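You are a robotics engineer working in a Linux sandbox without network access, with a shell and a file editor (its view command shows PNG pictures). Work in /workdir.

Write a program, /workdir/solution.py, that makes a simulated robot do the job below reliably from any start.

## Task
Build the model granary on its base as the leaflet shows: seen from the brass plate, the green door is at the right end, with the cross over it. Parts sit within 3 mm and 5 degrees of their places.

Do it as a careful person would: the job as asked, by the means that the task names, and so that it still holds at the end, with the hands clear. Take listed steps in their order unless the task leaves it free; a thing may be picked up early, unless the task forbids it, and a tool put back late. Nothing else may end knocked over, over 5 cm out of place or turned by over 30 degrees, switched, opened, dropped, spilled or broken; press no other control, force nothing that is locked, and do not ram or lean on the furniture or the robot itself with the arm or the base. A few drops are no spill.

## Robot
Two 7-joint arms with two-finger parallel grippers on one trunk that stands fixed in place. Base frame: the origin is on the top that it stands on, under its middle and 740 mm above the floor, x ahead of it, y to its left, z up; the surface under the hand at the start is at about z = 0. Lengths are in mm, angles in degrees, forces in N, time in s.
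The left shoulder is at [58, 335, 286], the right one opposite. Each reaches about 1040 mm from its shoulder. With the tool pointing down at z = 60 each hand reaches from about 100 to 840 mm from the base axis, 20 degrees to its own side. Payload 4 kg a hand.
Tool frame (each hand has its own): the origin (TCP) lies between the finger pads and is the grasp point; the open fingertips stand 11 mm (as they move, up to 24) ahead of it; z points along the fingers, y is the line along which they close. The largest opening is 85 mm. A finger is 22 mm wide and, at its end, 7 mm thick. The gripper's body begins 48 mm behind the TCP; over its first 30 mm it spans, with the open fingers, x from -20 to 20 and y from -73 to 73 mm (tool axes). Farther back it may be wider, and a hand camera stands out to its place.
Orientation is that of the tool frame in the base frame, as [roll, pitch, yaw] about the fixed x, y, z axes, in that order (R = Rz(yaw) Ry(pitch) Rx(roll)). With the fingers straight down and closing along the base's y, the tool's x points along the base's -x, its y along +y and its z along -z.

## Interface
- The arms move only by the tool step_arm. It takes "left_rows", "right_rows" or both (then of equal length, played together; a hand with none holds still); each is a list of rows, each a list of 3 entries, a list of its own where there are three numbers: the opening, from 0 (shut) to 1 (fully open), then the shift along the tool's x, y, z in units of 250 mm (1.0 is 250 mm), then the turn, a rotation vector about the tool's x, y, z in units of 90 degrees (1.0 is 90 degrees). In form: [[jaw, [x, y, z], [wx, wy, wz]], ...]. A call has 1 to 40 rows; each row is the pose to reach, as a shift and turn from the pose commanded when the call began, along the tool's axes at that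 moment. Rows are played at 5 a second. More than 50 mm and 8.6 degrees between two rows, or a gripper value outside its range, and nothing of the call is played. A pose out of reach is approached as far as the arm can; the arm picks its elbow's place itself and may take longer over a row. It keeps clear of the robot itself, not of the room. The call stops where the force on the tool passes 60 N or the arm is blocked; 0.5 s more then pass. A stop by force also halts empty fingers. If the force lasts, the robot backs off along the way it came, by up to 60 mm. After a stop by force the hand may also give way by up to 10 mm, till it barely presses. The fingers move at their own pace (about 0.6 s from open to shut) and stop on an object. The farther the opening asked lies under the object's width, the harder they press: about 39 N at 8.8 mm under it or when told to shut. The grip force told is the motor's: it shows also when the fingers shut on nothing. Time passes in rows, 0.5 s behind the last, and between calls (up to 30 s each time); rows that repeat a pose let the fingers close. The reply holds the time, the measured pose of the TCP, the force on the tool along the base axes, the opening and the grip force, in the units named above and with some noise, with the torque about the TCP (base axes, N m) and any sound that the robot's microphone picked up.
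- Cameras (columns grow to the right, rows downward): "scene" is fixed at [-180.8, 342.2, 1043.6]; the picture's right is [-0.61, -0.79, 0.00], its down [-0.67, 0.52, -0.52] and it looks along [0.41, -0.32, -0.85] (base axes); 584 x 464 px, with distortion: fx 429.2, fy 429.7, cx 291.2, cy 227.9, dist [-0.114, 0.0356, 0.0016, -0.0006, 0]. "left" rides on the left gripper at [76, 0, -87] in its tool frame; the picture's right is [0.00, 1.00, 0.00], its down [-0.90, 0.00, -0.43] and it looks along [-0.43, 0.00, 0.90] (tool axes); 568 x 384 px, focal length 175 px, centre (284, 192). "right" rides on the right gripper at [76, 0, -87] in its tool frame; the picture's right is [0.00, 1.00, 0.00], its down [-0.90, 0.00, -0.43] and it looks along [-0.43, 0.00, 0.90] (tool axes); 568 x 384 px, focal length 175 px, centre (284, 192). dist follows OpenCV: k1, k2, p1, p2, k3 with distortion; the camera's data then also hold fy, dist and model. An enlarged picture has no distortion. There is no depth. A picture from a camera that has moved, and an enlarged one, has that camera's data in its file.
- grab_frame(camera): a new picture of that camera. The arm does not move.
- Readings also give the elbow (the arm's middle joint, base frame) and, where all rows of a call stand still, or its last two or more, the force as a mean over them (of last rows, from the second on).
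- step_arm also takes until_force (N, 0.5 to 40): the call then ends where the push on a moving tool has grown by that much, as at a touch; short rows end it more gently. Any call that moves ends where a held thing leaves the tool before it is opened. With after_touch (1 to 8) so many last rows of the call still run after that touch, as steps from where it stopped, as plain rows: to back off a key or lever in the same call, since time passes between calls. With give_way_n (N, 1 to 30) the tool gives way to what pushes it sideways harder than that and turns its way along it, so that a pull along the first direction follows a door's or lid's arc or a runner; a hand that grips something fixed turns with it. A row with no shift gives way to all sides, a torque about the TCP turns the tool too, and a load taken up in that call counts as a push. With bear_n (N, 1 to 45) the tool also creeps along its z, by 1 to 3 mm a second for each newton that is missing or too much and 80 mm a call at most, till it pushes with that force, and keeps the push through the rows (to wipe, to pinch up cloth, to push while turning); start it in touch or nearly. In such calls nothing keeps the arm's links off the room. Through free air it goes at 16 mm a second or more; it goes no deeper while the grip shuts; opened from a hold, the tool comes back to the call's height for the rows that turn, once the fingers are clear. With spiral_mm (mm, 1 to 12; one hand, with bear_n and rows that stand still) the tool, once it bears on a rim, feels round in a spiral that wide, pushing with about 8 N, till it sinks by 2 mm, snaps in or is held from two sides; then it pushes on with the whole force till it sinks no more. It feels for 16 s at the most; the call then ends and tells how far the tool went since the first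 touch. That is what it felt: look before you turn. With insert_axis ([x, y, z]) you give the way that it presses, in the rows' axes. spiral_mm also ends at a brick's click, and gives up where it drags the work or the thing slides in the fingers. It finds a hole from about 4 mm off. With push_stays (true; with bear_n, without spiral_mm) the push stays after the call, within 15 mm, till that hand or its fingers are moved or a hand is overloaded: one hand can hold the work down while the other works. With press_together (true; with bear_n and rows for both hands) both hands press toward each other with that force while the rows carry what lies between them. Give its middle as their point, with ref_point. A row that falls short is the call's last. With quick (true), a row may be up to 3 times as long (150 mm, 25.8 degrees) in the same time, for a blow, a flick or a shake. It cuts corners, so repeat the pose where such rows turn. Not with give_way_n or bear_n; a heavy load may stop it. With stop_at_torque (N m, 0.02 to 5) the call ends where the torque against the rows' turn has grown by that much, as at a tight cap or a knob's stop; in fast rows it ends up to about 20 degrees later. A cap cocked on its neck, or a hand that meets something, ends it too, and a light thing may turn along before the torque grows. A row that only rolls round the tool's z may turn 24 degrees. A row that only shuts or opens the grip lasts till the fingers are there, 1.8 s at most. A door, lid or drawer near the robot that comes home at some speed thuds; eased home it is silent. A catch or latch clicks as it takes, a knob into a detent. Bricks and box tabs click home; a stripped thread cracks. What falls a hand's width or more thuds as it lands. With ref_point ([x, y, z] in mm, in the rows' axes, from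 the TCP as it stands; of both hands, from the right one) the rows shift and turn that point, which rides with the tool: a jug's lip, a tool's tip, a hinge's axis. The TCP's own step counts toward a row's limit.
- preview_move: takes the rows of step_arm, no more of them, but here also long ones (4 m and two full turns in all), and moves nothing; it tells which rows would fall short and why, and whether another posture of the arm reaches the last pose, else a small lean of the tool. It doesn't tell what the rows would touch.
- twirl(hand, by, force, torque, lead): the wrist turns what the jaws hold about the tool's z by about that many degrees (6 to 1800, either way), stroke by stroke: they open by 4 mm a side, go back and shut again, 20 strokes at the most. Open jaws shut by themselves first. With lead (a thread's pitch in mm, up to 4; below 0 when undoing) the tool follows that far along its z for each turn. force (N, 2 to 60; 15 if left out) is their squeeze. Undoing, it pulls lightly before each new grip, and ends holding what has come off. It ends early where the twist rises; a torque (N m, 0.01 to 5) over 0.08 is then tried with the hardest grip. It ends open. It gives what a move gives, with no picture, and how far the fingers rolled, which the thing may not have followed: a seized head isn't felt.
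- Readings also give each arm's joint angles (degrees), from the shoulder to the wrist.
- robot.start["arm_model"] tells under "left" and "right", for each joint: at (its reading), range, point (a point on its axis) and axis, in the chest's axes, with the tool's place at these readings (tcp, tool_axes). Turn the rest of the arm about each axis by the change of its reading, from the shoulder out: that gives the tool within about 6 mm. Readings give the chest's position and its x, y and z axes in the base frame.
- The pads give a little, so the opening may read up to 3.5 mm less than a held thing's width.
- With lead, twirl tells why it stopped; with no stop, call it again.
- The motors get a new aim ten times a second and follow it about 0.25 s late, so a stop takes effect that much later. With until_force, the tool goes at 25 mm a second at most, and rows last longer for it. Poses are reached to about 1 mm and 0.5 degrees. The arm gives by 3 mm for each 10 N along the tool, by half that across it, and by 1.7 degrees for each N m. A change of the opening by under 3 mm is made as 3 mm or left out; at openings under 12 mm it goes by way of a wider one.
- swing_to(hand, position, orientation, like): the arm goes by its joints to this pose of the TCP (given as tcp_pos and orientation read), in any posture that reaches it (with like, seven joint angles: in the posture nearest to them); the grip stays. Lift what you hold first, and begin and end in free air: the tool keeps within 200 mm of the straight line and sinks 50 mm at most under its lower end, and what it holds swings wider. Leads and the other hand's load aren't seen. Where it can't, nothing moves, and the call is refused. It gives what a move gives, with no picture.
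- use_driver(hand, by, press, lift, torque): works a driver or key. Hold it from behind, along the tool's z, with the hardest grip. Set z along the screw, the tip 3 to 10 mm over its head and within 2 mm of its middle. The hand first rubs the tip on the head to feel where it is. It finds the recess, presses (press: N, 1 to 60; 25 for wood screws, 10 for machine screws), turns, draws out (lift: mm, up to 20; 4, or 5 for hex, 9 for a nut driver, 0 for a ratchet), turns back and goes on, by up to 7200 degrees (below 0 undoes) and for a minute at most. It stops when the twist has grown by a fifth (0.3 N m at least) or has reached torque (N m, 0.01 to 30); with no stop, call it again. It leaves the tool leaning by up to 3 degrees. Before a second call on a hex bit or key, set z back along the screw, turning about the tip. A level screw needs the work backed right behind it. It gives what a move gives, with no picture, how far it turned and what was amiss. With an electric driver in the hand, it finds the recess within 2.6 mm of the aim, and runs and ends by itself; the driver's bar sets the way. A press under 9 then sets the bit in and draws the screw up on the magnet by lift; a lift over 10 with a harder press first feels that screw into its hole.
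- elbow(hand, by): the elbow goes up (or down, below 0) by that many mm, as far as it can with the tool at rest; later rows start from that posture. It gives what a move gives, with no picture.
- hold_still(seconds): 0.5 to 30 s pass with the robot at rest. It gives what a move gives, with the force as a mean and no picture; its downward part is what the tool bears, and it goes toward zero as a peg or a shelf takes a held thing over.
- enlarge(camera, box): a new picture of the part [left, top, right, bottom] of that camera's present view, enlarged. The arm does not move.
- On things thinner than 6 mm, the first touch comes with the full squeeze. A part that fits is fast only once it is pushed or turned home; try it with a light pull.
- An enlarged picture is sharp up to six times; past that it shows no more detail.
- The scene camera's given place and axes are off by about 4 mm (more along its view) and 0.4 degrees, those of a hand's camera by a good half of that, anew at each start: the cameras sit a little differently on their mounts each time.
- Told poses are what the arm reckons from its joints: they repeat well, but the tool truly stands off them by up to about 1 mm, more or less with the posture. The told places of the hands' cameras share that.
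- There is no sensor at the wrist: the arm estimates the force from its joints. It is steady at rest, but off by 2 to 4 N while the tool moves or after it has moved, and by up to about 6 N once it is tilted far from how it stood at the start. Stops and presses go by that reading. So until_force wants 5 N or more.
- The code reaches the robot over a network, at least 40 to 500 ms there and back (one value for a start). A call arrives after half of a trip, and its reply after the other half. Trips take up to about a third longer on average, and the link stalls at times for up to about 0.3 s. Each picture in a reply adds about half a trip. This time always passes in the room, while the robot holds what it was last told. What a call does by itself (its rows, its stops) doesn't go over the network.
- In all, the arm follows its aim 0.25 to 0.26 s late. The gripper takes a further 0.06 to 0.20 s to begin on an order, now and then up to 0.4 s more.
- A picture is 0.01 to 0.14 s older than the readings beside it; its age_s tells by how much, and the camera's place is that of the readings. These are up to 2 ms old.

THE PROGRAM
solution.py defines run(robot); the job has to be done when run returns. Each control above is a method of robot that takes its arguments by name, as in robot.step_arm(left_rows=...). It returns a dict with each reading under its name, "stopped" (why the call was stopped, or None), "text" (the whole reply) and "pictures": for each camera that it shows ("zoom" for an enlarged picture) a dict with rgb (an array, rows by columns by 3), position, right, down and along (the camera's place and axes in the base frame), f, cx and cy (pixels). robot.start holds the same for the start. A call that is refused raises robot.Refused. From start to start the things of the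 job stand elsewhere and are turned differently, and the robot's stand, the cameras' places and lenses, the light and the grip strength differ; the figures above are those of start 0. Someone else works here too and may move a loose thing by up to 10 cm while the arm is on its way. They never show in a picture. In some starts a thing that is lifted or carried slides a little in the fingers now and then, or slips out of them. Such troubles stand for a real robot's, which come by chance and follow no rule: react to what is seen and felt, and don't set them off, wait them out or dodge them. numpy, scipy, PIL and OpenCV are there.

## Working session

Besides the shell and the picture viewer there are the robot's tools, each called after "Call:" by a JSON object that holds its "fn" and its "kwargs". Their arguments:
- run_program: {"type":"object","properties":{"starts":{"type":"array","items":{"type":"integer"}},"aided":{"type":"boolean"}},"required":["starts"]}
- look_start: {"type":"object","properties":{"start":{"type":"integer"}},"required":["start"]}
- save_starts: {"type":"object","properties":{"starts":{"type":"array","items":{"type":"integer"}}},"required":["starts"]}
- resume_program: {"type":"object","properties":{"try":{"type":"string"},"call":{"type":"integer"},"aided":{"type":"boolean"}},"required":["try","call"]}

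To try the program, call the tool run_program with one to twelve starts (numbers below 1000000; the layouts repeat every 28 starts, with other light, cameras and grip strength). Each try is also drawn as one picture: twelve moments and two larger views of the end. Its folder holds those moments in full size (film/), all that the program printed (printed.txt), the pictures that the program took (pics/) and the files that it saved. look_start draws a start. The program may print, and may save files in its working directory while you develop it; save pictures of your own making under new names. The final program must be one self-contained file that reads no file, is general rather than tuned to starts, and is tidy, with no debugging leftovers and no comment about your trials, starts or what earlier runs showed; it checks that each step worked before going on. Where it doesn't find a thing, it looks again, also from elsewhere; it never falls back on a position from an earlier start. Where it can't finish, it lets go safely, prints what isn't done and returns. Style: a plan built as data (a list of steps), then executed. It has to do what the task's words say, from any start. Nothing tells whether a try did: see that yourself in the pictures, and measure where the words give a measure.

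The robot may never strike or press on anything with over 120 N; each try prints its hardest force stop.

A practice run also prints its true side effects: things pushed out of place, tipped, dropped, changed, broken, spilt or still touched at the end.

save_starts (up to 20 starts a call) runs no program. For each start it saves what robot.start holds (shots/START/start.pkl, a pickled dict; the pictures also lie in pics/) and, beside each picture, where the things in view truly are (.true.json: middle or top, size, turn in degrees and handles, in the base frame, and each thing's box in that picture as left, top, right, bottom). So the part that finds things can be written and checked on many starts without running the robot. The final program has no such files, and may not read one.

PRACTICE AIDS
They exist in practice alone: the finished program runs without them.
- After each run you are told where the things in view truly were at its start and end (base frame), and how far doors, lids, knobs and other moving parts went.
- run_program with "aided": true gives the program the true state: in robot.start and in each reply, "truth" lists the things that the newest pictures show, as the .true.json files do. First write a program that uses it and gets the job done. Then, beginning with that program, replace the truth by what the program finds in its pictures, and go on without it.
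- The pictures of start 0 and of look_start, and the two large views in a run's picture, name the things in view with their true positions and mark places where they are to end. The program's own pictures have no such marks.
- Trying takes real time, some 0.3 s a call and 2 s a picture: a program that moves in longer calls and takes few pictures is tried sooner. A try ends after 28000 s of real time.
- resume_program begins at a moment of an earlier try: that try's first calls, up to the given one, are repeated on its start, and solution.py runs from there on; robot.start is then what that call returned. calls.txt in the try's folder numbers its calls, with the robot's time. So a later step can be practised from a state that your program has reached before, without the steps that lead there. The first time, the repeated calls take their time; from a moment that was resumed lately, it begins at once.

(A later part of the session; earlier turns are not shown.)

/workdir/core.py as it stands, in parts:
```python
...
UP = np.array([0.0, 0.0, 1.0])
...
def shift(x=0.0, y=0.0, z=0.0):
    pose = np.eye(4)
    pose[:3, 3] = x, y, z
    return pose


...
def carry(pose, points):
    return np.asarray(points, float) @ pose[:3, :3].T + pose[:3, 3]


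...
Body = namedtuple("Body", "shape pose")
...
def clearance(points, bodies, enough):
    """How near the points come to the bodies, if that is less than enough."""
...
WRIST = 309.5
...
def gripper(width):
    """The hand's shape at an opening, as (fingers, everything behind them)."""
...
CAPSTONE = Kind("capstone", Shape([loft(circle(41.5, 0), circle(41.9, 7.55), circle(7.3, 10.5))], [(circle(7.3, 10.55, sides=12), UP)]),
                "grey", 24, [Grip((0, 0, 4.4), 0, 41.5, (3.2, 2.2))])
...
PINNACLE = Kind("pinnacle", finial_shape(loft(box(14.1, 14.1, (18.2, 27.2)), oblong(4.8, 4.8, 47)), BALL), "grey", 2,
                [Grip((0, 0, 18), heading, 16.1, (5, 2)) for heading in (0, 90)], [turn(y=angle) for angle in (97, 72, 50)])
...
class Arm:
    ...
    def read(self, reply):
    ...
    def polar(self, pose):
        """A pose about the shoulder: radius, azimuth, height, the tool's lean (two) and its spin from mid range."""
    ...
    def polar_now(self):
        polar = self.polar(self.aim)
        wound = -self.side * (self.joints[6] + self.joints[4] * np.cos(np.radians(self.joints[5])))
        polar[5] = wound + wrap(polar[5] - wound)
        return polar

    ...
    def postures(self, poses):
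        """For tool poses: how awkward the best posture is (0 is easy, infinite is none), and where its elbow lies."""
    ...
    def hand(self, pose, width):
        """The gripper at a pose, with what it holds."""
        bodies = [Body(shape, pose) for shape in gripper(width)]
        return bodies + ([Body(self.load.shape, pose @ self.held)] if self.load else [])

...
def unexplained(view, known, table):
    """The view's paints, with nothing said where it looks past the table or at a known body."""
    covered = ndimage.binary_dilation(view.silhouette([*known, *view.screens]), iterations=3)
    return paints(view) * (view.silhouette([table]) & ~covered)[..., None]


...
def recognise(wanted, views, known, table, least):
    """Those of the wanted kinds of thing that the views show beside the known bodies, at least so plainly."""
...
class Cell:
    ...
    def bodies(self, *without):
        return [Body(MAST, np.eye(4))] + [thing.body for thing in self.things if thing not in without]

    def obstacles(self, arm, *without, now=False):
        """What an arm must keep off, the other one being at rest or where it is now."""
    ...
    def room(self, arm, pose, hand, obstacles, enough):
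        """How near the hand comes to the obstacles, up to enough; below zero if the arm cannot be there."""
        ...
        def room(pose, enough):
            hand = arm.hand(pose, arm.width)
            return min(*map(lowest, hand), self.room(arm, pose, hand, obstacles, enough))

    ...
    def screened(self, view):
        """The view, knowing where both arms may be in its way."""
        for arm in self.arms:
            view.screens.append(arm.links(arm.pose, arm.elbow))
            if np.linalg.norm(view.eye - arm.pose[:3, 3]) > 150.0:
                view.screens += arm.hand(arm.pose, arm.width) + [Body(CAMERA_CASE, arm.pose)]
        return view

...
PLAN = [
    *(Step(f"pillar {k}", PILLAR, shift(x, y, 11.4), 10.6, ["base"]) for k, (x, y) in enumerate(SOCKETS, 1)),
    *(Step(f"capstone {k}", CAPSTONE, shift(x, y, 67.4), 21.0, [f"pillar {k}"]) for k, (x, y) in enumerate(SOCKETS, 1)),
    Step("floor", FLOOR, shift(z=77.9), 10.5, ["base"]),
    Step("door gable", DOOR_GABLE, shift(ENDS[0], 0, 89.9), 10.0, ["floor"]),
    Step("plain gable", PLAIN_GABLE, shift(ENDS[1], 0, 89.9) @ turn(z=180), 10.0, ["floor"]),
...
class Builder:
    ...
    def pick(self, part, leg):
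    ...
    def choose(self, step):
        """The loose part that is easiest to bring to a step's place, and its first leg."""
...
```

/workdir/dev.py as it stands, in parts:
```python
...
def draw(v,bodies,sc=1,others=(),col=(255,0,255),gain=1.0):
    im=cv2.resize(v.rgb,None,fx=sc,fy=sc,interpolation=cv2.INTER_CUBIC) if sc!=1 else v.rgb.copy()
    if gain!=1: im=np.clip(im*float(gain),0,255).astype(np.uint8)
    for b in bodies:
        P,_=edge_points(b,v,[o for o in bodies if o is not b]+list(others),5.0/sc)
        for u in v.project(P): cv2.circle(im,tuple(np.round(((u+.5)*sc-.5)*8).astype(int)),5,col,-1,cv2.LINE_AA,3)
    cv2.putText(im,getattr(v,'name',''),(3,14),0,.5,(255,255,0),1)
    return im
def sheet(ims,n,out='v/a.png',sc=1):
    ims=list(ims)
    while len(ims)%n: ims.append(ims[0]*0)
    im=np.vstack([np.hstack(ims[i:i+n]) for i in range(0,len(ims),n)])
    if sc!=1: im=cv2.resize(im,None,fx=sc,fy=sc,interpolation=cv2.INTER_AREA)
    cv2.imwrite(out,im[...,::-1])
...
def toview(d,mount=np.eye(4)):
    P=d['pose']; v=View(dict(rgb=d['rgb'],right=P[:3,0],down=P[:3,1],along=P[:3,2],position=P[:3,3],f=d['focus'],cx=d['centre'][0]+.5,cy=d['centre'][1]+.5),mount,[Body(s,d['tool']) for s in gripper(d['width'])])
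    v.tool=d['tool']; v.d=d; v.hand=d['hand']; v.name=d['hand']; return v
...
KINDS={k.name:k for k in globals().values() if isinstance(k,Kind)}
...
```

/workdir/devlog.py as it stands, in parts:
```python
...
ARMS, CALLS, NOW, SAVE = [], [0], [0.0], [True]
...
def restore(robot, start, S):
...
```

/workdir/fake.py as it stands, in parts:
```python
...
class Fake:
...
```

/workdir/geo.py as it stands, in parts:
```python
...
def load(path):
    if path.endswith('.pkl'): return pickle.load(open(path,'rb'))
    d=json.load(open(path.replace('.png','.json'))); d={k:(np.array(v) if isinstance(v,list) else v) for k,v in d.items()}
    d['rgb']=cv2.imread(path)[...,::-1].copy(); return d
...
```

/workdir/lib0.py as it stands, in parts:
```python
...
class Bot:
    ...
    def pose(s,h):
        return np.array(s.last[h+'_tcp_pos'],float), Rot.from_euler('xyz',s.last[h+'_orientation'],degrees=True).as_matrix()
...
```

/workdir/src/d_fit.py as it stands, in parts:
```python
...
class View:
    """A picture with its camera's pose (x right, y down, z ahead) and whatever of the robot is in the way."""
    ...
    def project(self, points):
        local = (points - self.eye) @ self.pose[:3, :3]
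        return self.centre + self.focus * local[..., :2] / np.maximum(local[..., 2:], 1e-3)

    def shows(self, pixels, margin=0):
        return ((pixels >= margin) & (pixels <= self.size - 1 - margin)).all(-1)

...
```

Call:
{"fn": "run_program", "kwargs": {"starts": [0,2,11,15], "aided": true}}

```text
start 0: the program ran to its end; ended at 182 s after 148 calls; force stops 0; side effects: none; picture: runs/015_start0/film.png
truly, at the start (base frame, mm): granary base middle [363.0, -229.0, 11.0], turned -79.0 degrees; granary pillar middle [488.0, 283.0, 39.0], turned 127.0 degrees; pillar capstone middle [379.0, -24.0, 6.0], turned -75.0 degrees; granary pillar middle [445.0, 216.0, 39.0], turned 11.0 degrees; pillar capstone middle [106.0, 88.0, 6.0], turned -123.0 degrees; granary pillar middle [159.0, -126.0, 39.0], turned 101.0 degrees; pillar capstone middle [261.0, 164.0, 6.0], turned -109.0 degrees; granary pillar middle [209.0, -108.0, 39.0], turned 5.0 degrees; pillar capstone middle [381.0, 266.0, 6.0], turned 114.0 degrees; granary pillar middle [370.0, 34.0, 39.0], turned 52.0 degrees; pillar capstone middle [346.0, 172.0, 6.0], turned 77.0 degrees; granary pillar middle [215.0, -262.0, 39.0], turned 179.0 degrees; pillar capstone middle [193.0, 309.0, 6.0], turned 24.0 degrees; granary floor middle [243.0, -530.0, 19.0], turned 25.0 degrees; door gable middle [478.0, -477.0, 59.0], turned 86.0 degrees; plain gable middle [474.0, -532.0, 59.0], turned -94.0 degrees
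truly, at the end (base frame, mm): granary base middle [363.0, -229.0, 11.0], turned -79.0 degrees; granary pillar middle [488.0, 283.0, 39.0], turned 127.0 degrees; pillar capstone middle [379.0, -24.0, 6.0], turned -75.0 degrees; granary pillar middle [445.0, 216.0, 39.0], turned 11.0 degrees; pillar capstone middle [106.0, 88.0, 6.0], turned -123.0 degrees; granary pillar middle [159.0, -126.0, 39.0], turned 101.0 degrees; pillar capstone middle [261.0, 164.0, 6.0], turned -109.0 degrees; granary pillar middle [321.0, -157.0, 51.0], turned -169.0 degrees; pillar capstone middle [381.0, 266.0, 6.0], turned 114.0 degrees; granary pillar middle [378.0, -146.0, 51.0], turned 10.0 degrees; pillar capstone middle [346.0, 172.0, 6.0], turned 77.0 degrees; granary pillar middle [215.0, -262.0, 39.0], turned 179.0 degrees; pillar capstone middle [193.0, 309.0, 6.0], turned 24.0 degrees; granary floor middle [243.0, -530.0, 19.0], turned 25.0 degrees; door gable middle [478.0, -477.0, 59.0], turned 86.0 degrees; plain gable middle [474.0, -532.0, 59.0], turned -94.0 degrees
ped in row 7 (left hand): the force on the tool changed by as much as was asked; the commanded pose now lies on the row's line, as far along as the tool got []
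[96 134s]    descend short 10.3 err [ 1.33 -0.33 10.16 -0.18 -0.31 -0.25] F [-1.1 -1.3 -2.1]
[97 134s]    fit#4 measure_load pillar moved [-0.09 -0.03  0.07 -0.    0.11 -0.04] su 0.77 n 137
[98 135s] TROUBLE the pillar does not go in
[104 138s]    fit#5 measure base moved [-0.51 -0.05 -0.27  0.    0.   -0.15] su 0.75 n 257
[105 138s]    fit#6 measure_load pillar moved [-0.01 -0.    0.09 -0.    0.08 -0.02] su 0.81 n 136
[107 142s]    descend short 0.0 err [-0.18 -0.01  0.69  0.17  0.14  0.54] F [-0.8  0.2  1. ]
[108 143s]    descend short 0.0 err [-0.28 -0.01  1.79  0.17  0.14  0.54] F [-0.9  0.5  2.6]
[109 143s]    fit#7 measure_load pillar moved [ 0.02 -0.01 -0.18  0.07 -0.17  0.02] su 0.77 n 136
[112 146s]    fit#8 measure pillar moved [-0.14 -0.22 -0.2  -0.18  0.31  0.2 ] su 0.89 n 115
[112 146s]  placed pillar 1 off [ 0.03 -0.11  0.43  0.05  0.03  0.65] in base [-77.89 -29.09  11.83]
[112 146s] STEP pillar 2
[112 146s]  pick pillar [370.51  34.48   0.  ] left cost 0.0 tilt 0 width 20.8
[120 155s]    fit#9 measure pillar moved [ 0.01 -0.29 -0.11  0.    0.   -1.1 ] su 0.68 n 226
[122 159s]    descend short 0.0 err [-0.82  0.21  0.34  0.14  0.02  0.21] F [-0.1  0.2 -2.4]
[123 160s]    jaw 10.8 -> 20.3 34N F [-0.3  0.4 -2.2]
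[126 162s]    fit#10 measure_load pillar moved [ 0.76  0.51 -1.06 -0.14 -0.13  0.36] su 0.75 n 132
[132 166s]    fit#11 measure base moved [ 0.27  0.    0.21  0.    0.   -0.12] su 0.77 n 238
[133 166s]    fit#12 measure_load pillar moved [-0.1  -0.05 -2.8   0.13 -0.3  -0.02] su 0.79 n 130
[135 170s]    descend short 0.0 err [-0.08  0.02  1.1   0.08  0.02  0.47] F [-1.4 -0.8  0.5]
[136 171s]    descend short 0.0 err [-0.08 -0.08  2.3   0.08  0.02  0.47] F [-1.6 -0.4  2.2]
[137 171s]    fit#13 measure_load pillar moved [ 0.18 -0.08 -0.64 -0.14  0.31  0.02] su 0.79 n 134
[140 175s]    fit#14 measure pillar moved [ 0.62 -0.29 -0.07  0.06 -0.77  0.05] su 0.76 n 115
[140 175s]  placed pillar 2 off [ 0.5   0.08  0.89  0.02 -0.43  0.47] in base [-77.99  29.6   12.29]
[140 175s] STEP pillar 3
[140 175s]  pick pillar [ 216.16 -261.4     0.  ] left cost 0.0 tilt 0 width 20.8
[144 179s] TROUBLE the left arm finds no way to [ 216. -261.  123.]
[144 179s]  pick pillar [ 216.16 -261.4     0.  ] left cost 0.0 tilt 0 width 20.8
[148 182s] TROUBLE the left arm finds no way to [ 216. -261.  123.]

start 2: the program ran to its end; ended at 264 s after 202 calls; force stops 0; side effects: none; picture: runs/015_start2/film.png
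truly, at the start (base frame, mm): granary base middle [334.0, 200.0, 11.0], turned -102.0 degrees; granary pillar middle [211.0, 158.0, 39.0], turned -51.0 degrees; pillar capstone middle [360.0, 637.0, 6.0], turned 67.0 degrees; granary pillar middle [216.0, 759.0, 39.0], turned 72.0 degrees; pillar capstone middle [385.0, 741.0, 6.0], turned -137.0 degrees; granary pillar middle [241.0, 282.0, 39.0], turned -55.0 degrees; pillar capstone middle [512.0, 630.0, 6.0], turned -16.0 degrees; granary pillar middle [473.0, 236.0, 39.0], turned -69.0 degrees; pillar capstone middle [430.0, 577.0, 6.0], turned -103.0 degrees; granary pillar middle [542.0, 269.0, 39.0], turned -166.0 degrees; pillar capstone middle [496.0, 766.0, 6.0], turned 91.0 degrees; granary pillar middle [528.0, 192.0, 39.0], turned -140.0 degrees; pillar capstone middle [215.0, 515.0, 6.0], turned 14.0 degrees; granary floor middle [153.0, -139.0, 19.0], turned -127.0 degrees; door gable middle [377.0, -87.0, 59.0], turned 71.0 degrees; plain gable middle [359.0, -140.0, 59.0], turned -109.0 degrees
truly, at the end (base frame, mm): granary base middle [334.0, 200.0, 11.0], turned -102.0 degrees; granary pillar middle [306.0, 207.0, 51.0], turned -102.0 degrees; pillar capstone middle [360.0, 637.0, 6.0], turned 67.0 degrees; granary pillar middle [216.0, 759.0, 39.0], turned 72.0 degrees; pillar capstone middle [385.0, 741.0, 6.0], turned -137.0 degrees; granary pillar middle [324.0, 283.0, 51.0], turned 167.0 degrees; pillar capstone middle [512.0, 630.0, 6.0], turned -16.0 degrees; granary pillar middle [381.0, 271.0, 51.0], turned 168.0 degrees; pillar capstone middle [430.0, 577.0, 6.0], turned -103.0 degrees; granary pillar middle [542.0, 269.0, 39.0], turned -166.0 degrees; pillar capstone middle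 [496.0, 766.0, 6.0], turned 91.0 degrees; granary pillar middle [528.0, 193.0, 39.0], turned -140.0 degrees; pillar capstone middle [215.0, 515.0, 6.0], turned 14.0 degrees; granary floor middle [153.0, -139.0, 19.0], turned -127.0 degrees; door gable middle [377.0, -87.0, 59.0], turned 71.0 degrees; plain gable middle [359.0, -140.0, 59.0], turned -109.0 degrees
in base [-78.66  29.15  11.79]
[144 191s] STEP pillar 3
[144 191s]  pick pillar [209.51 158.21   0.  ] right cost 0.0 tilt 0 width 20.8
[154 207s]    fit#15 measure pillar moved [-0.09 -0.08  0.78  0.    0.   -2.11] su 0.68 n 228
[156 211s]    descend short 0.0 err [0.08 1.07 0.15 0.15 0.13 0.21] F [0.9 1.2 1.7]
[157 212s]    jaw 10.8 -> 20.3 20N F [0.7 0.8 1.9]
[160 214s]    fit#16 measure_load pillar moved [ 0.89 -1.24 -1.27  0.24  0.07  0.17] su 0.70 n 134
[166 219s]    fit#17 measure base moved [-0.62  1.39  0.78  0.    0.    0.1 ] su 0.68 n 301
[167 219s]    fit#18 measure_load pillar moved [-0.04 -0.05 -0.53  0.41 -0.05  0.02] su 0.68 n 139
[169 224s]    step_arm STOP stopped in row 9 (right hand): the force on the tool changed by as much as was asked; the commanded pose now lies on the row's line, as far along as the tool got []
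[169 224s]    descend short 8.3 err [-0.15  0.82  8.26  0.54 -0.07 -0.15] F [-1.2  0.5  0.4]
[170 224s]    fit#19 measure_load pillar moved [-0.02 -0.12 -0.05 -0.08 -0.01  0.05] su 0.66 n 139
[171 225s] TROUBLE the pillar does not go in
[177 229s]    fit#20 measure base moved [-0.13 -0.1  -0.3   0.    0.    0.04] su 0.66 n 305
[178 229s]    fit#21 measure_load pillar moved [ 0.01  0.05 -0.11  0.14 -0.01 -0.03] su 0.69 n 139
[180 233s]    descend short 0.0 err [ 0.27  0.13  0.99 -0.31  0.01  0.14] F [0.9 1.2 0.6]
[181 234s]    descend short 0.0 err [-0.13  0.33  0.69 -0.31  0.01  0.24] F [0.8 1.1 0.8]
[182 234s]    fit#22 measure_load pillar moved [-0.07 -0.27 -0.06 -0.22  0.04 -0.02] su 0.63 n 139
[185 237s]    fit#23 measure pillar moved [-0.26  0.09  0.03  0.27 -0.19 -0.53] su 0.71 n 100
[185 237s]  placed pillar 3 off [-0.   -0.46 -0.29 -0.27 -0.21 -0.29] in base [  0.45 -29.01  11.11]
[185 237s] STEP pillar 4
[185 237s]  pick pillar [527.96 192.18   0.  ] left cost 0.0 tilt 0 width 20.8
[188 245s] TROUBLE the right arm stopped on its way: fell short
[188 245s]  pick pillar [527.96 192.18   0.  ] left cost 0.0 tilt 0 width 20.8
[196 257s]    fit#24 measure pillar moved [-0.07  0.   -0.46  0.    0.   -0.45] su 0.70 n 226
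[198 261s]    descend short 0.0 err [ 0.41 -0.78  2.48 -0.18 -0.41 -0.33] F [0.9 1.1 1. ]
[199 262s]    jaw 10.8 -> 19.9 21N F [1.1 0.9 0.8]
[202 264s]    fit#25 measure_load pillar moved [-1.03 -1.21 -1.03  2.24 -1.21  0.15] su 0.24 n 123
[202 264s]    fit#26 measure_load pillar moved [ 4.04  3.96  2.4  -4.14  2.12  0.14] su 0.19 n 91
[202 264s] TROUBLE the pillar does not sit in the fingers as it should

start 11: the program ran to its end; ended at 158 s after 84 calls; force stops 0; side effects: none; picture: runs/015_start11/film.png
truly, at the start (base frame, mm): granary base middle [279.0, -260.0, 11.0], turned -80.0 degrees; granary pillar middle [305.0, 170.0, 39.0], turned 62.0 degrees; pillar capstone middle [20.0, -207.0, 6.0], turned -5.0 degrees; granary pillar middle [310.0, 45.0, 39.0], turned -25.0 degrees; pillar capstone middle [11.0, 142.0, 6.0], turned 23.0 degrees; granary pillar middle [305.0, -75.0, 39.0], turned -92.0 degrees; pillar capstone middle [239.0, 165.0, 6.0], turned 109.0 degrees; granary pillar middle [141.0, 110.0, 39.0], turned 174.0 degrees; pillar capstone middle [444.0, 217.0, 6.0], turned 69.0 degrees; pillar capstone middle [-26.0, -82.0, 6.0], turned -87.0 degrees; granary pillar middle [324.0, 274.0, 39.0], turned -41.0 degrees; pillar capstone middle [213.0, 285.0, 6.0], turned 61.0 degrees; granary floor middle [250.0, -543.0, 19.0], turned -81.0 degrees; door gable middle [384.0, -506.0, 59.0], turned 82.0 degrees; plain gable middle [376.0, -561.0, 59.0], turned -98.0 degrees; roof cross middle [454.0, -168.0, 30.0], turned -153.0 degrees
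truly, at the end (base frame, mm): granary base middle [279.0, -260.0, 11.0], turned -80.0 degrees; granary pillar middle [305.0, 170.0, 39.0], turned 62.0 degrees; pillar capstone middle [20.0, -207.0, 6.0], turned -5.0 degrees; granary pillar middle [310.0, 45.0, 39.0], turned -25.0 degrees; pillar capstone middle [11.0, 142.0, 6.0], turned 23.0 degrees; granary pillar middle [305.0, -75.0, 39.0], turned -92.0 degrees; pillar capstone middle [239.0, 165.0, 6.0], turned 109.0 degrees; granary pillar middle [141.0, 110.0, 39.0], turned 174.0 degrees; pillar capstone middle [444.0, 217.0, 6.0], turned 69.0 degrees; granary pillar middle [115.0, -202.0, 39.0], turned 148.0 degrees; pillar capstone middle [-26.0, -82.0, 6.0], turned -87.0 degrees; granary pillar middle [324.0, 274.0, 39.0], turned -41.0 degrees; pillar capstone middle [213.0, 285.0, 6.0], turned 61.0 degrees; granary floor middle [250.0, -543.0, 19.0], turned -81.0 degrees; door gable middle [384.0, -506.0, 59.0], turned 82.0 degrees; plain gable middle [376.0, -561.0, 59.0], turned -98.0 degrees
[72 100s] missing [] [array([-1.54, -2.06,  2.77,  0.09,  0.01, -0.17]), array([ 0.9 , -1.71, -2.38,  0.21, -0.02,  0.09])] True
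[72 100s] STEP pillar 1
[72 100s]  pick pillar [ 114.84 -202.09    0.  ] left cost 0.0 tilt 0 width 20.8
[80 153s] TROUBLE the left arm finds no way to [ 115. -202.  123.]
[80 153s]  pick pillar [ 114.84 -202.09    0.  ] left cost 0.0 tilt 0 width 20.8
[84 157s] TROUBLE the left arm finds no way to [ 115. -202.  123.]

start 15: the program ran to its end; ended at 255 s after 155 calls; force stops 0; side effects: none; picture: runs/015_start15/film.png
truly, at the start (base frame, mm): granary base middle [334.0, 31.0, 11.0], turned -95.0 degrees; granary pillar middle [537.0, 62.0, 39.0], turned 29.0 degrees; pillar capstone middle [576.0, 461.0, 6.0], turned -15.0 degrees; granary pillar middle [299.0, 607.0, 39.0], turned 129.0 degrees; pillar capstone middle [546.0, 559.0, 6.0], turned 47.0 degrees; granary pillar middle [501.0, -32.0, 39.0], turned -147.0 degrees; pillar capstone middle [232.0, 410.0, 6.0], turned 65.0 degrees; granary pillar middle [167.0, 32.0, 39.0], turned -48.0 degrees; granary pillar middle [413.0, 290.0, 39.0], turned -74.0 degrees; pillar capstone middle [247.0, 495.0, 6.0], turned 47.0 degrees; granary pillar middle [148.0, 365.0, 39.0], turned 136.0 degrees; pillar capstone middle [302.0, 405.0, 6.0], turned 159.0 degrees; granary floor middle [145.0, -174.0, 19.0], turned -180.0 degrees; door gable middle [403.0, -205.0, 59.0], turned 85.0 degrees; plain gable middle [397.0, -261.0, 59.0], turned -95.0 degrees; roof cross middle [316.0, -168.0, 30.0], turned 158.0 degrees
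truly, at the end (base frame, mm): granary base middle [334.0, 31.0, 11.0], turned -95.0 degrees; granary pillar middle [371.0, 107.0, 51.0], turned -94.0 degrees; pillar capstone middle [576.0, 461.0, 6.0], turned -15.0 degrees; granary pillar middle [299.0, 607.0, 39.0], turned 129.0 degrees; pillar capstone middle [546.0, 559.0, 6.0], turned 47.0 degrees; granary pillar middle [462.0, -64.0, 10.0], turned 33.0 degrees; pillar capstone middle [232.0, 410.0, 6.0], turned 65.0 degrees; granary pillar middle [313.0, 112.0, 51.0], turned 175.0 degrees; granary pillar middle [413.0, 290.0, 39.0], turned -74.0 degrees; pillar capstone middle [247.0, 495.0, 6.0], turned 47.0 degrees; granary pillar middle [148.0, 365.0, 39.0], turned 136.0 degrees; pillar capstone middle [302.0, 405.0, 6.0], turned 159.0 degrees; granary floor middle [145.0, -174.0, 19.0], turned -180.0 degrees; door gable middle [403.0, -205.0, 59.0], turned 85.0 degrees; roof cross middle [316.0, -168.0, 30.0], turned 158.0 degrees; roof pinnacle middle [573.0, -277.0, 27.0], turned -150.0 degrees
  fit#4 measure_load pillar moved [-0.14  0.05 -0.07  0.03  0.07  0.09] su 0.77 n 131
[104 181s]    fit#5 measure pillar moved [ 0.1  -0.22 -0.18 -0.16  0.3  -0.17] su 0.84 n 115
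[104 181s]  placed pillar 1 off [-0.01  0.8   0.3  -0.12  0.06  0.12] in base [-78.8  -29.17  11.7 ]
[104 181s] STEP pillar 2
[104 181s]  pick pillar [537.47  61.12   0.  ] right cost 0.0 tilt 0 width 20.8
[112 192s]    fit#6 measure pillar moved [-0.24  0.47 -0.03  0.    0.   -0.45] su 0.68 n 225
[114 198s]    descend short 0.0 err [-0.53  0.41 -0.45  0.18 -0.13  0.16] F [-0.1 -0.5  1.5]
[115 199s]    jaw 10.8 -> 20.5 30N F [ 0.  -0.6  1.5]
[118 202s]    fit#7 measure_load pillar moved [ 0.73 -1.   -0.53 -0.15  0.48 -0.03] su 0.79 n 135
[125 212s]    fit#8 measure base moved [-0.26  0.12  0.32  0.    0.   -0.01] su 0.91 n 493
[126 212s]    fit#9 measure_load pillar moved [ 0.16 -0.08  0.26 -0.06  0.01  0.01] su 0.82 n 134
[128 218s]    descend short 0.0 err [-0.28  0.33 -0.12  0.24  0.09  0.21] F [-1.2  0.1  0. ]
[129 219s]    descend short 0.0 err [-0.08  0.43  0.98  0.23 -0.01  0.21] F [-0.9 -0.5  1.7]
[130 219s]    fit#10 measure_load pillar moved [ 0.   -0.02  0.33 -0.    0.26  0.07] su 0.75 n 134
[133 223s]    fit#11 measure pillar moved [-0.21  0.12 -0.09 -0.15  0.01 -0.08] su 0.83 n 115
[133 223s]  placed pillar 2 off [-0.01  0.89  0.28 -0.08  0.11  0.21] in base [-78.89  29.02  11.68]
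[133 223s] STEP pillar 3
[133 223s]  pick pillar [501.34 -32.24   0.  ] right cost 0.0 tilt 0 width 20.8
[141 234s]    fit#12 measure pillar moved [-0.02  0.19 -0.86  0.    0.   -1.  ] su 0.71 n 225
[143 239s]    descend short 0.0 err [-0.72  0.85 -0.32  0.08  0.05  0.2 ] F [ 0.  -0.6  0.7]
[144 240s]    jaw 10.8 -> 20.9 32N F [-0.1 -0.6  0.8]
[146 243s]    step_arm STOP stopped in row 2 (right hand): the held thing left the tool; the commanded pose is now the measured one []
[147 243s]    fit#13 measure_load pillar moved [-0.77  2.03 -0.61 -1.42  1.58 -0.07] su 0.11 n 102
[147 243s]    fit#14 measure_load pillar moved [-0.99  2.38 -1.39 -5.64 -1.22 -0.25] su 0.16 n 97
[147 243s] TROUBLE the pillar does not sit in the fingers as it should
[154 254s]    fit#15 measure base moved [ 0.46  0.18 -0.08  0.    0.   -0.05] su 0.76 n 239
[155 254s]    fit#16 measure_load pillar moved [-2.47 -0.13  1.27  1.62  1.8  -0.09] su 0.25 n 85
[155 254s]    fit#17 measure_load pillar moved [ 8.56 -0.77 -5.18  2.05 21.51 -0.13] su 0.16 n 61
[155 254s] TROUBLE the pillar does not sit in the fingers as it should
```

```bash
cd /workdir && head -24 runs/015_start0/printed.txt | cut -c1-200; echo; head -32 runs/015_start2/printed.txt | cut -c1-200; tail -22 runs/015_start2/calls.txt | tr '\n' ';'; ls runs/015_start2 runs/015_start2/states; sed -n 72,90p runs/015_start11/calls.txt | tr '\n' ';'
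```

```text
[72 73s] missing [] [array([ 1.05, -0.61, -1.22, -0.16, -0.05,  0.18]), array([-1.76, -0.21,  0.41, -0.07, -0.01, -0.21])] True
[72 73s] STEP pillar 1
[72 73s]  pick pillar [ 209.96 -107.69    0.  ] left cost 0.0 tilt 0 width 20.8
[80 114s]    fit#0 measure pillar moved [-0.18 -0.21 -1.65  0.    0.    0.3 ] su 0.61 n 227
[82 118s]    descend short 0.0 err [ 1.32 -0.31 -1.02 -0.   -0.   -0.17] F [ 0.7 -2.2 -1.4]
[83 119s]    jaw 10.8 -> 20.8 34N F [ 0.8 -2.4 -1.3]
[86 121s]    fit#1 measure_load pillar moved [-1.02 -0.22  1.51  0.86  0.2   0.04] su 0.74 n 141
[93 130s]    fit#2 measure base moved [-0.13  0.07 -0.99  0.    0.    0.21] su 0.72 n 253
[94 130s]    fit#3 measure_load pillar moved [ 0.2  -0.03  0.11 -0.06 -0.05 -0.06] su 0.80 n 138
[96 134s]    step_arm STOP stopped in row 7 (left hand): the force on the tool changed by as much as was asked; the commanded pose now lies on the row's line, as far along as the tool got []
[96 134s]    descend short 10.3 err [ 1.33 -0.33 10.16 -0.18 -0.31 -0.25] F [-1.1 -1.3 -2.1]
[97 134s]    fit#4 measure_load pillar moved [-0.09 -0.03  0.07 -0.    0.11 -0.04] su 0.77 n 137
[98 135s] TROUBLE the pillar does not go in
[104 138s]    fit#5 measure base moved [-0.51 -0.05 -0.27  0.    0.   -0.15] su 0.75 n 257
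[105 138s]    fit#6 measure_load pillar moved [-0.01 -0.    0.09 -0.    0.08 -0.02] su 0.81 n 136
[107 142s]    descend short 0.0 err [-0.18 -0.01  0.69  0.17  0.14  0.54] F [-0.8  0.2  1. ]
[108 143s]    descend short 0.0 err [-0.28 -0.01  1.79  0.17  0.14  0.54] F [-0.9  0.5  2.6]
[109 143s]    fit#7 measure_load pillar moved [ 0.02 -0.01 -0.18  0.07 -0.17  0.02] su 0.77 n 136
[112 146s]    fit#8 measure pillar moved [-0.14 -0.22 -0.2  -0.18  0.31  0.2 ] su 0.89 n 115
[112 146s]  placed pillar 1 off [ 0.03 -0.11  0.43  0.05  0.03  0.65] in base [-77.89 -29.09  11.83]
[112 146s] STEP pillar 2
[112 146s]  pick pillar [370.51  34.48   0.  ] left cost 0.0 tilt 0 width 20.8
[120 155s]    fit#9 measure pillar moved [ 0.01 -0.29 -0.11  0.    0.   -1.1 ] su 0.68 n 226
[122 159s]    descend short 0.0 err [-0.82  0.21  0.34  0.14  0.02  0.21] F [-0.1  0.2 -2.4]

[72 74s] missing ['pinnacle'] [array([ 1.76, -1.27, -0.9 ,  0.17, -0.03, -0.12]), array([-1.09, -1.9 ,  2.88,  0.07, -0.02, -0.06])] True
[72 74s] STEP pillar 1
[72 74s]  pick pillar [239.34 282.55   0.  ] right cost 0.0 tilt 0 width 20.8
[82 119s]    fit#0 measure pillar moved [ 0.04 -0.49  0.36  0.    0.   -0.69] su 0.64 n 226
[84 123s]    descend short 0.0 err [ 0.22  1.34  1.07  0.34 -0.13  0.18] F [2.  1.3 0.2]
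[85 124s]    jaw 10.8 -> 20.3 21N F [2.2 1.8 0.5]
[88 127s]    fit#1 measure_load pillar moved [ 0.71 -1.43 -1.99 -0.05  0.61  0.48] su 0.66 n 133
[95 134s]    fit#2 measure base moved [ 0.25  0.3  -0.07  0.    0.    0.09] su 0.64 n 244
[96 134s]    fit#3 measure_load pillar moved [ 0.01  0.11 -0.54 -0.01 -0.46 -0.02] su 0.63 n 135
[98 138s]    step_arm STOP stopped in row 10 (right hand): the force on the tool changed by as much as was asked; the commanded pose now lies on the row's line, as far along as the tool got []
[98 138s]    descend short 6.8 err [-0.05  0.47  6.79  0.02  0.03 -0.02] F [ 0.5 -0.1  1. ]
[99 138s]    fit#4 measure_load pillar moved [-0.26  0.11 -0.08  0.08  0.16 -0.08] su 0.66 n 137
[100 140s] TROUBLE the pillar does not go in
[106 144s]    fit#5 measure base moved [-0.06  0.25 -0.06  0.    0.   -0.06] su 0.63 n 235
[107 144s]    fit#6 measure_load pillar moved [ 0.3   0.01 -1.68 -0.45 -0.06 -0.04] su 0.67 n 130
[109 148s]    descend short 0.0 err [-0.23  0.61 -0.03  0.14  0.02  0.  ] F [-0.6  1.7  1.1]
[110 149s]    descend short 0.0 err [-0.43  0.61  0.37  0.24  0.    0.  ] F [0.8 1.6 1.9]
[111 149s]    fit#7 measure_load pillar moved [-0.37  0.05 -0.05  0.01  0.28 -0.12] su 0.71 n 131
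[114 152s]    fit#8 measure pillar moved [-0.44 -0.07 -0.09  0.02  0.   -0.12] su 0.69 n 99
[114 152s]  placed pillar 1 off [-0.78  0.53 -0.43  0.1   0.22 -0.18] in base [-78.36 -29.98  10.97]
[114 152s] STEP pillar 2
[114 152s]  pick pillar [473.15 235.7    0.  ] left cost 0.0 tilt 0 width 20.8
[123 168s]    fit#9 measure pillar moved [-0.44  0.23  0.54  0.    0.   -1.81] su 0.60 n 223
[125 172s]    descend short 0.0 err [ 0.29  0.88 -0.31 -0.02 -0.22 -0.22] F [1.3 0.1 1.1]
[126 173s]    jaw 10.8 -> 20.3 20N F [1.5 0.7 1.4]
[129 176s]    fit#10 measure_load pillar moved [ 0.32 -1.39 -1.13  0.31  0.5   0.3 ] su 0.75 n 135
[136 183s]    fit#11 measure base moved [ 0.08 -1.43 -0.49  0.    0.   -0.08] su 0.88 n 396
[137 183s]    fit#12 measure_load pillar moved [ 0.14  0.1   0.13  0.13 -0.05  0.06] su 0.80 n 136
[139 187s]    descend short 0.0 err [ 0.06  0.63 -0.23  0.17 -0.12  0.02] F [0.5 0.6 1.9]
[140 188s]    descend short 0.0 err [ 0.06  0.63  0.97  0.08 -0.1   0.02] F [-0.1  0.8  4.5]
[141 188s]    fit#13 measure_load pillar moved [-0.    0.15  0.11  0.1   0.07  0.04] su 0.77 n 134
[144 191s]    fit#14 measure pillar moved [ 0.06  0.07 -0.23 -0.05  0.23 -0.22] su 0.86 n 112
181 233.7 s step_arm;182 233.8 s enlarge;183 234.9 s step_arm;184 236.7 s step_arm;185 236.8 s enlarge;186 237.8 s step_arm;187 238.1 s preview_move;188 244.7 s step_arm;189 245.6 s step_arm;190 245.9 s preview_move;191 250.1 s step_arm;192 255.1 s step_arm;193 255.1 s enlarge;194 255.3 s preview_move;195 256.7 s step_arm;196 256.8 s enlarge;197 257.9 s step_arm;198 260.7 s step_arm;199 261.9 s step_arm;200 263.3 s step_arm;201 264.3 s step_arm;202 264.4 s enlarge;runs/015_start2:
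calls.txt
film
film.png
fits.pkl
pics
printed.txt
solution.py
start.pkl
states
views

runs/015_start2/states:
0072_pillar_1.pkl
0114_pillar_2.pkl
0144_pillar_3.pkl
0185_pillar_4.pkl
0202_end.pkl
72 101.3 s enlarge;73 133.6 s step_arm;74 134.1 s preview_move;75 139.1 s step_arm;76 143.5 s step_arm;77 143.8 s preview_move;78 148.0 s step_arm;79 153.4 s step_arm;80 153.7 s enlarge;81 155.2 s step_arm;82 155.6 s preview_move;83 157.0 s step_arm;84 157.3 s enlarge;
```

View /workdir/runs/015_start2/film.png

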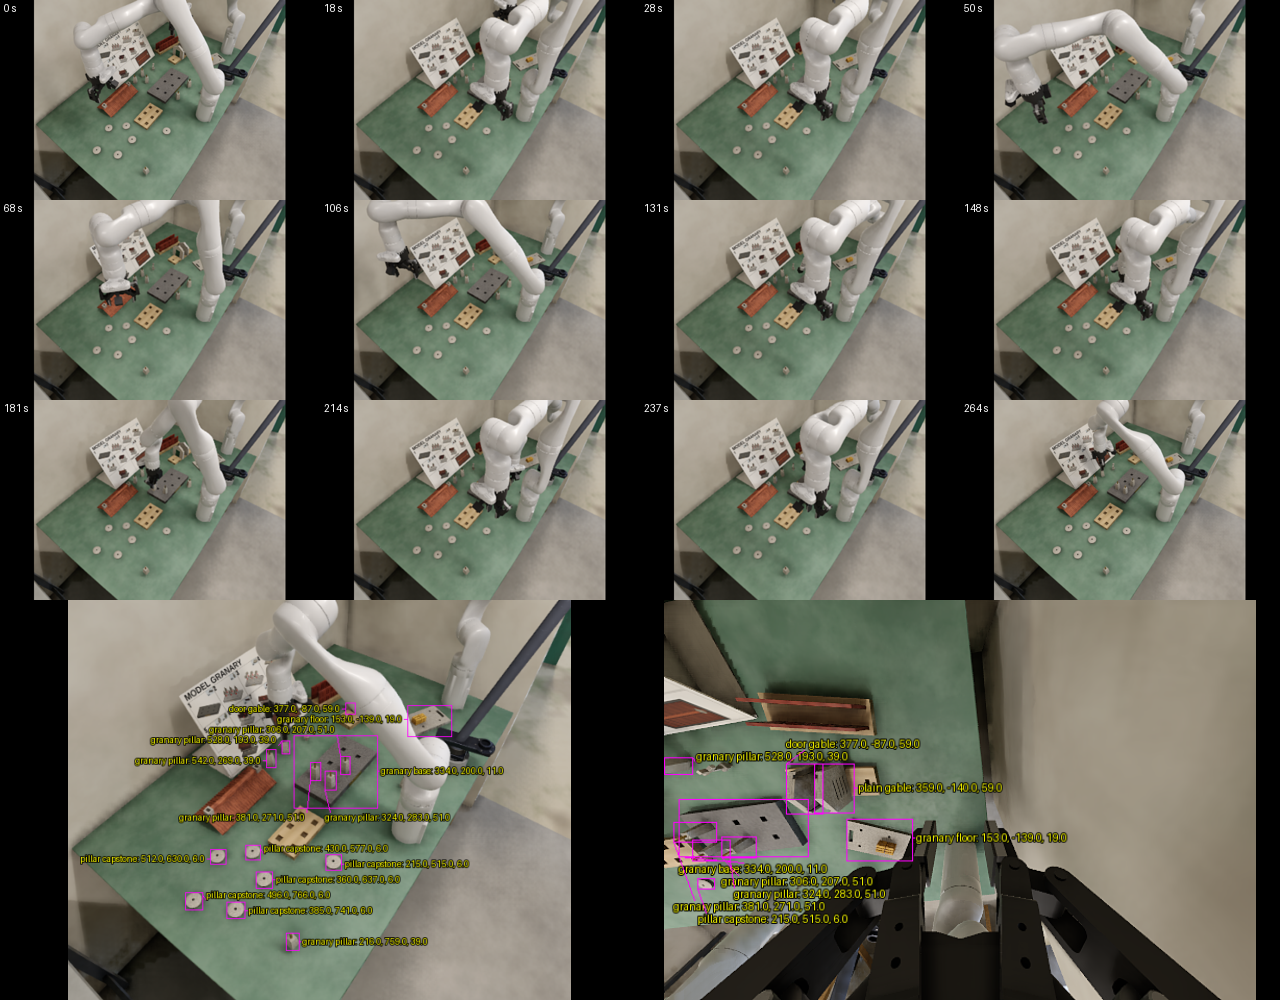

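```bash
cd /workdir && cat >> dev.py <<'EOF'
def runview(run,n,screens=3):
    d=pickle.load(open(f'{run}/views/{n:04d}.pkl','rb')); d['rgb']=cv2.imdecode(d['jpg'],-1); v=toview(d,d['mount']); v.tint=d['tint']; v.name=f"{n} {d['hand']}"
    if d['load'] and screens>2: v.screens.append(Body(KINDS[d['load'][0]].shape,d['tool']@d['load'][1]))
    return v
def showfits(run,ids,cols=3,gain=1.3,prior=False,sc=1):
    F=pickle.load(open(f'{run}/fits.pkl','rb')); ims=[]
    for i in ids:
        f=F[i]
        for n,k in zip(f['views'],f['screens']):
            v=runview(run,n,k); v.name=f"#{i} {v.name} {f['kind']} su {f['support']:.2f}"
            ims.append(draw(v,[Body(KINDS[f['kind']].shape,f['prior' if prior else 'pose'])],others=[Body(KINDS[a].shape,b) for a,b in f['others']],gain=gain))
    sheet(ims,min(cols,len(ims)),sc=sc)
EOF
cat > sf.py <<'EOF'
from dev import *
import sys
a=[x for x in sys.argv[2:] if not x.startswith('-')]
run=sorted(glob.glob('runs/'+sys.argv[1]))[-1]
if '-v' in sys.argv: sheet([draw(runview(run,int(n)),[],gain=1.3) for n in a],min(len(a),2 if len(a)<5 else 3),sc=1 if len(a)<5 else .75)
else: showfits(run,list(map(int,a)),2 if '-2' in sys.argv else 3,prior='-p' in sys.argv,sc=1 if '-2' in sys.argv else .75)
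EOF
python sf.py 015_start2 24 25 2 4 -2
```

```text
(no output)
```

View /workdir/v/a.png

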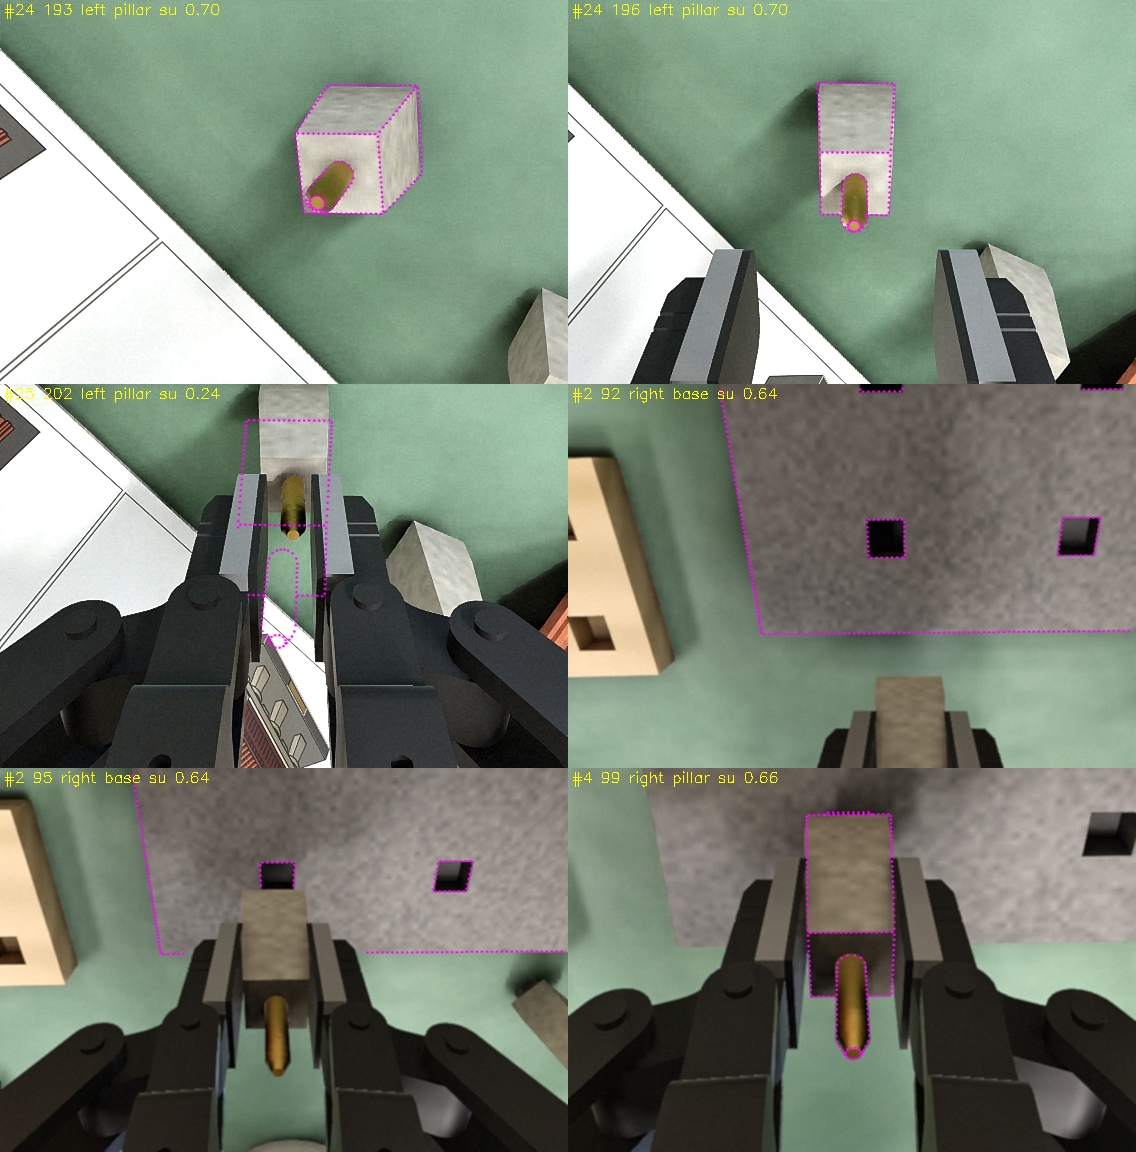

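```bash
cd /workdir && cat > rs.py <<'EOF'
"offline: restore a saved state with the fake robot"
import sys,glob,pickle
src=open('/workdir/core.py').read()+open('/workdir/devlog.py').read()
exec(compile(src,'core+devlog','exec'))
import fake
SAVE[0]=False
def state(run,which=-1):
    run=sorted(glob.glob('/workdir/runs/'+run))[-1]
    f=sorted(glob.glob(run+'/states/*.pkl'))[which] if isinstance(which,int) else sorted(glob.glob(run+'/states/*%s*.pkl'%which))[0]
    r=fake.Fake(0); st=pickle.load(open(run+'/start.pkl','rb')); r.state=dict(st)
    b=restore(r,st,pickle.load(open(f,'rb'))); r.cell=b.cell
    for a in b.cell.arms:
        r.state[a.name+'_tcp_pos']=a.pose[:3,3]; r.state[a.name+'_orientation']=Rotation.from_matrix(a.pose[:3,:3]).as_euler('xyz',degrees=True)
    return b
EOF
python - <<'EOF'
from rs import *
for run,k in(('015_start11',0),('015_start0',2)):
    b=state(run); c=b.cell; arm=c.arms[0]
    part,leg,_=b.choose(PLAN[k]); goal=shift(z=123-leg.pick[2,3])@leg.pick
    ob=c.obstacles(arm,now=True)
    print(arm.polar_now(),arm.polar(goal),arm.polar(c.arms[1].aim))
    for z in(0,35,70,120,180):
        for p in (shift(z=z)@arm.aim,shift(z=z)@goal):
            (s,),(e,)=arm.postures([p]); fa=np.linspace(e,carry(p,-WRIST*UP),5)
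            print(z,c.room(arm,p,arm.hand(p,arm.width),ob,30),s,[round(clearance(fa,[t],200)) for t in ob.tall],end=' | ')
        print()
EOF
```

```text
[ 542.52  -78.86  137.96    0.     -0.   -131.36] [ 535.11  -84.12  123.      0.     -0.   -126.1 ] [937.77 -83.93 350.     0.    -0.    13.93]
0 30 5.306505075966804e-13 [138, 200, 98, 200] | 0 16.351476059650174 5.483169224732692e-13 [110, 200, 76, 200] | 
35 30 5.064034797288128e-13 [139, 200, 98, 200] | 35 16.116203308978058 5.202733871104323e-13 [110, 200, 75, 200] | 
70 30 4.87167841754304e-13 [142, 200, 97, 200] | 70 7.861647804519976 4.977474426402838e-13 [114, 200, 73, 200] | 
120 29.984756848655053 4.680334439796617e-13 [146, 200, 97, 200] | 120 5.390454377040641 4.744621966711422e-13 [119, 200, 71, 200] | 
180 27.678631195317365 4.575550832935482e-13 [149, 200, 96, 200] | 180 -1.0 4.59377406891133e-13 [123, 200, 69, 200] | 
[ 655.24  -73.01  137.96    0.     -0.   -109.32] [ 611.55  -75.22  123.      0.     -0.   -107.12] [937.77 -83.93 350.     0.    -0.    13.93]
0 30 4.703619685765761e-13 [168, 200, 126, 200] | 0 15.725302855625642 4.973931019407535e-13 [158, 200, 113, 200] | 
35 30 4.62515853086974e-13 [166, 200, 127, 200] | 35 15.202488067544579 4.820045915611466e-13 [160, 200, 112, 200] | 
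70 30 4.582637646926091e-13 [166, 200, 128, 200] | 70 15.202488067544579 4.700582479769784e-13 [162, 200, 112, 200] | 
120 30 0.22123260284732427 [166, 200, 129, 200] | 120 15.632206686289464 4.59478647090999e-13 [164, 200, 112, 200] | 
180 -1.0 inf [172, 200, 131, 200] | 180 16.771654645221645 4.597317475906635e-13 [164, 200, 111, 200] | 
```

```bash
cd /workdir && cat >> rs.py <<'EOF'
def views_of(run,b,lo,hi):
    run=sorted(glob.glob('/workdir/runs/'+run))[-1]; c=b.cell; W={a:[] for a in c.arms}
    old=[(a.pose,a.elbow,a.width) for a in c.arms]
    for f in sorted(glob.glob(run+'/views/*.pkl')):
        if lo<=int(f[-8:-4])<=hi:
            d=pickle.load(open(f,'rb')); P=d['pose']; arm=[a for a in c.arms if a.name==d['hand']][0]
            v=View(dict(rgb=cv2.imdecode(d['jpg'],-1),right=P[:3,0],down=P[:3,1],along=P[:3,2],position=P[:3,3],f=d['focus'],cx=d['centre'][0]+.5,cy=d['centre'][1]+.5),arm.mount,[Body(s,d['tool']) for s in gripper(d['width'])])
            v.tint=arm.tint; v.extra=d; v.name='%d %s'%(d['n'],d['hand'])
            for a,(p,e,w) in zip(c.arms,d['arms']): a.pose,a.elbow,a.width=p,e,w
            W[arm].append(c.screened(v))
    for a,(p,e,w) in zip(c.arms,old): a.pose,a.elbow,a.width=p,e,w
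    return W
def crops(V,p,bodies,half=45,sc=3,n=4,images=None):
    import dev; ims=[]
    for k,v in enumerate(V):
        u=v.project(np.array(p,float))
        if v.shows(u,5):
            if images is not None: keep=v.rgb; v.rgb=(np.clip(images[k]@np.array([[0,1,0],[1,0,0],[1,1,0],[1,1,1.]]),0,1)*255).astype(np.uint8)
            im=cv2.copyMakeBorder(dev.draw(v,bodies,sc=sc),half*sc,half*sc,half*sc,half*sc,cv2.BORDER_CONSTANT); x,y=(u*sc).astype(int)
            if images is not None: v.rgb=keep
            im=im[y:y+2*half*sc,x:x+2*half*sc].copy(); cv2.putText(im,v.name,(3,14),0,.5,(255,0,255),1); ims.append(im)
    return ims
EOF
python - <<'EOF'
from rs import *
import dev
b=state('015_start2',0); c=b.cell; V=sum(views_of('015_start2',b,0,72).values(),[])
known=c.bodies()+[Body(a.column,np.eye(4)) for a in c.arms]
for t in recognise([PINNACLE],V,known,c.top,0.0): print(t.q,t.pose)
I=[unexplained(v,known,c.top) for v in V]
A=crops(V,(121,178,25),[]); B=crops(V,(121,178,25),[],images=I)
dev.sheet(A[:5]+B[:5],min(5,len(A)))
print([(t.kind.name,t.pose[:3,3].round(),round(t.pose[2,2],2)) for t in c.things if t.kind.small and t.kind is not CAPSTONE])
EOF
```

```text
0.22646367887015034 [[  0.78  -0.63   0.   119.4 ]
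 [  0.63   0.78   0.   178.47]
 [  0.     0.     1.     0.  ]
 [  0.     0.     0.     1.  ]]
[('pillar', array([528., 192.,   0.]), np.float64(1.0)), ('pillar', array([542., 268.,   0.]), np.float64(1.0)), ('pillar', array([216., 758.,   0.]), np.float64(1.0)), ('pillar', array([473., 236.,   0.]), np.float64(1.0)), ('pillar', array([210., 158.,   0.]), np.float64(1.0)), ('pillar', array([239., 283.,   0.]), np.float64(1.0)), ('cross', array([489., 106.,   0.]), np.float64(1.0))]
```

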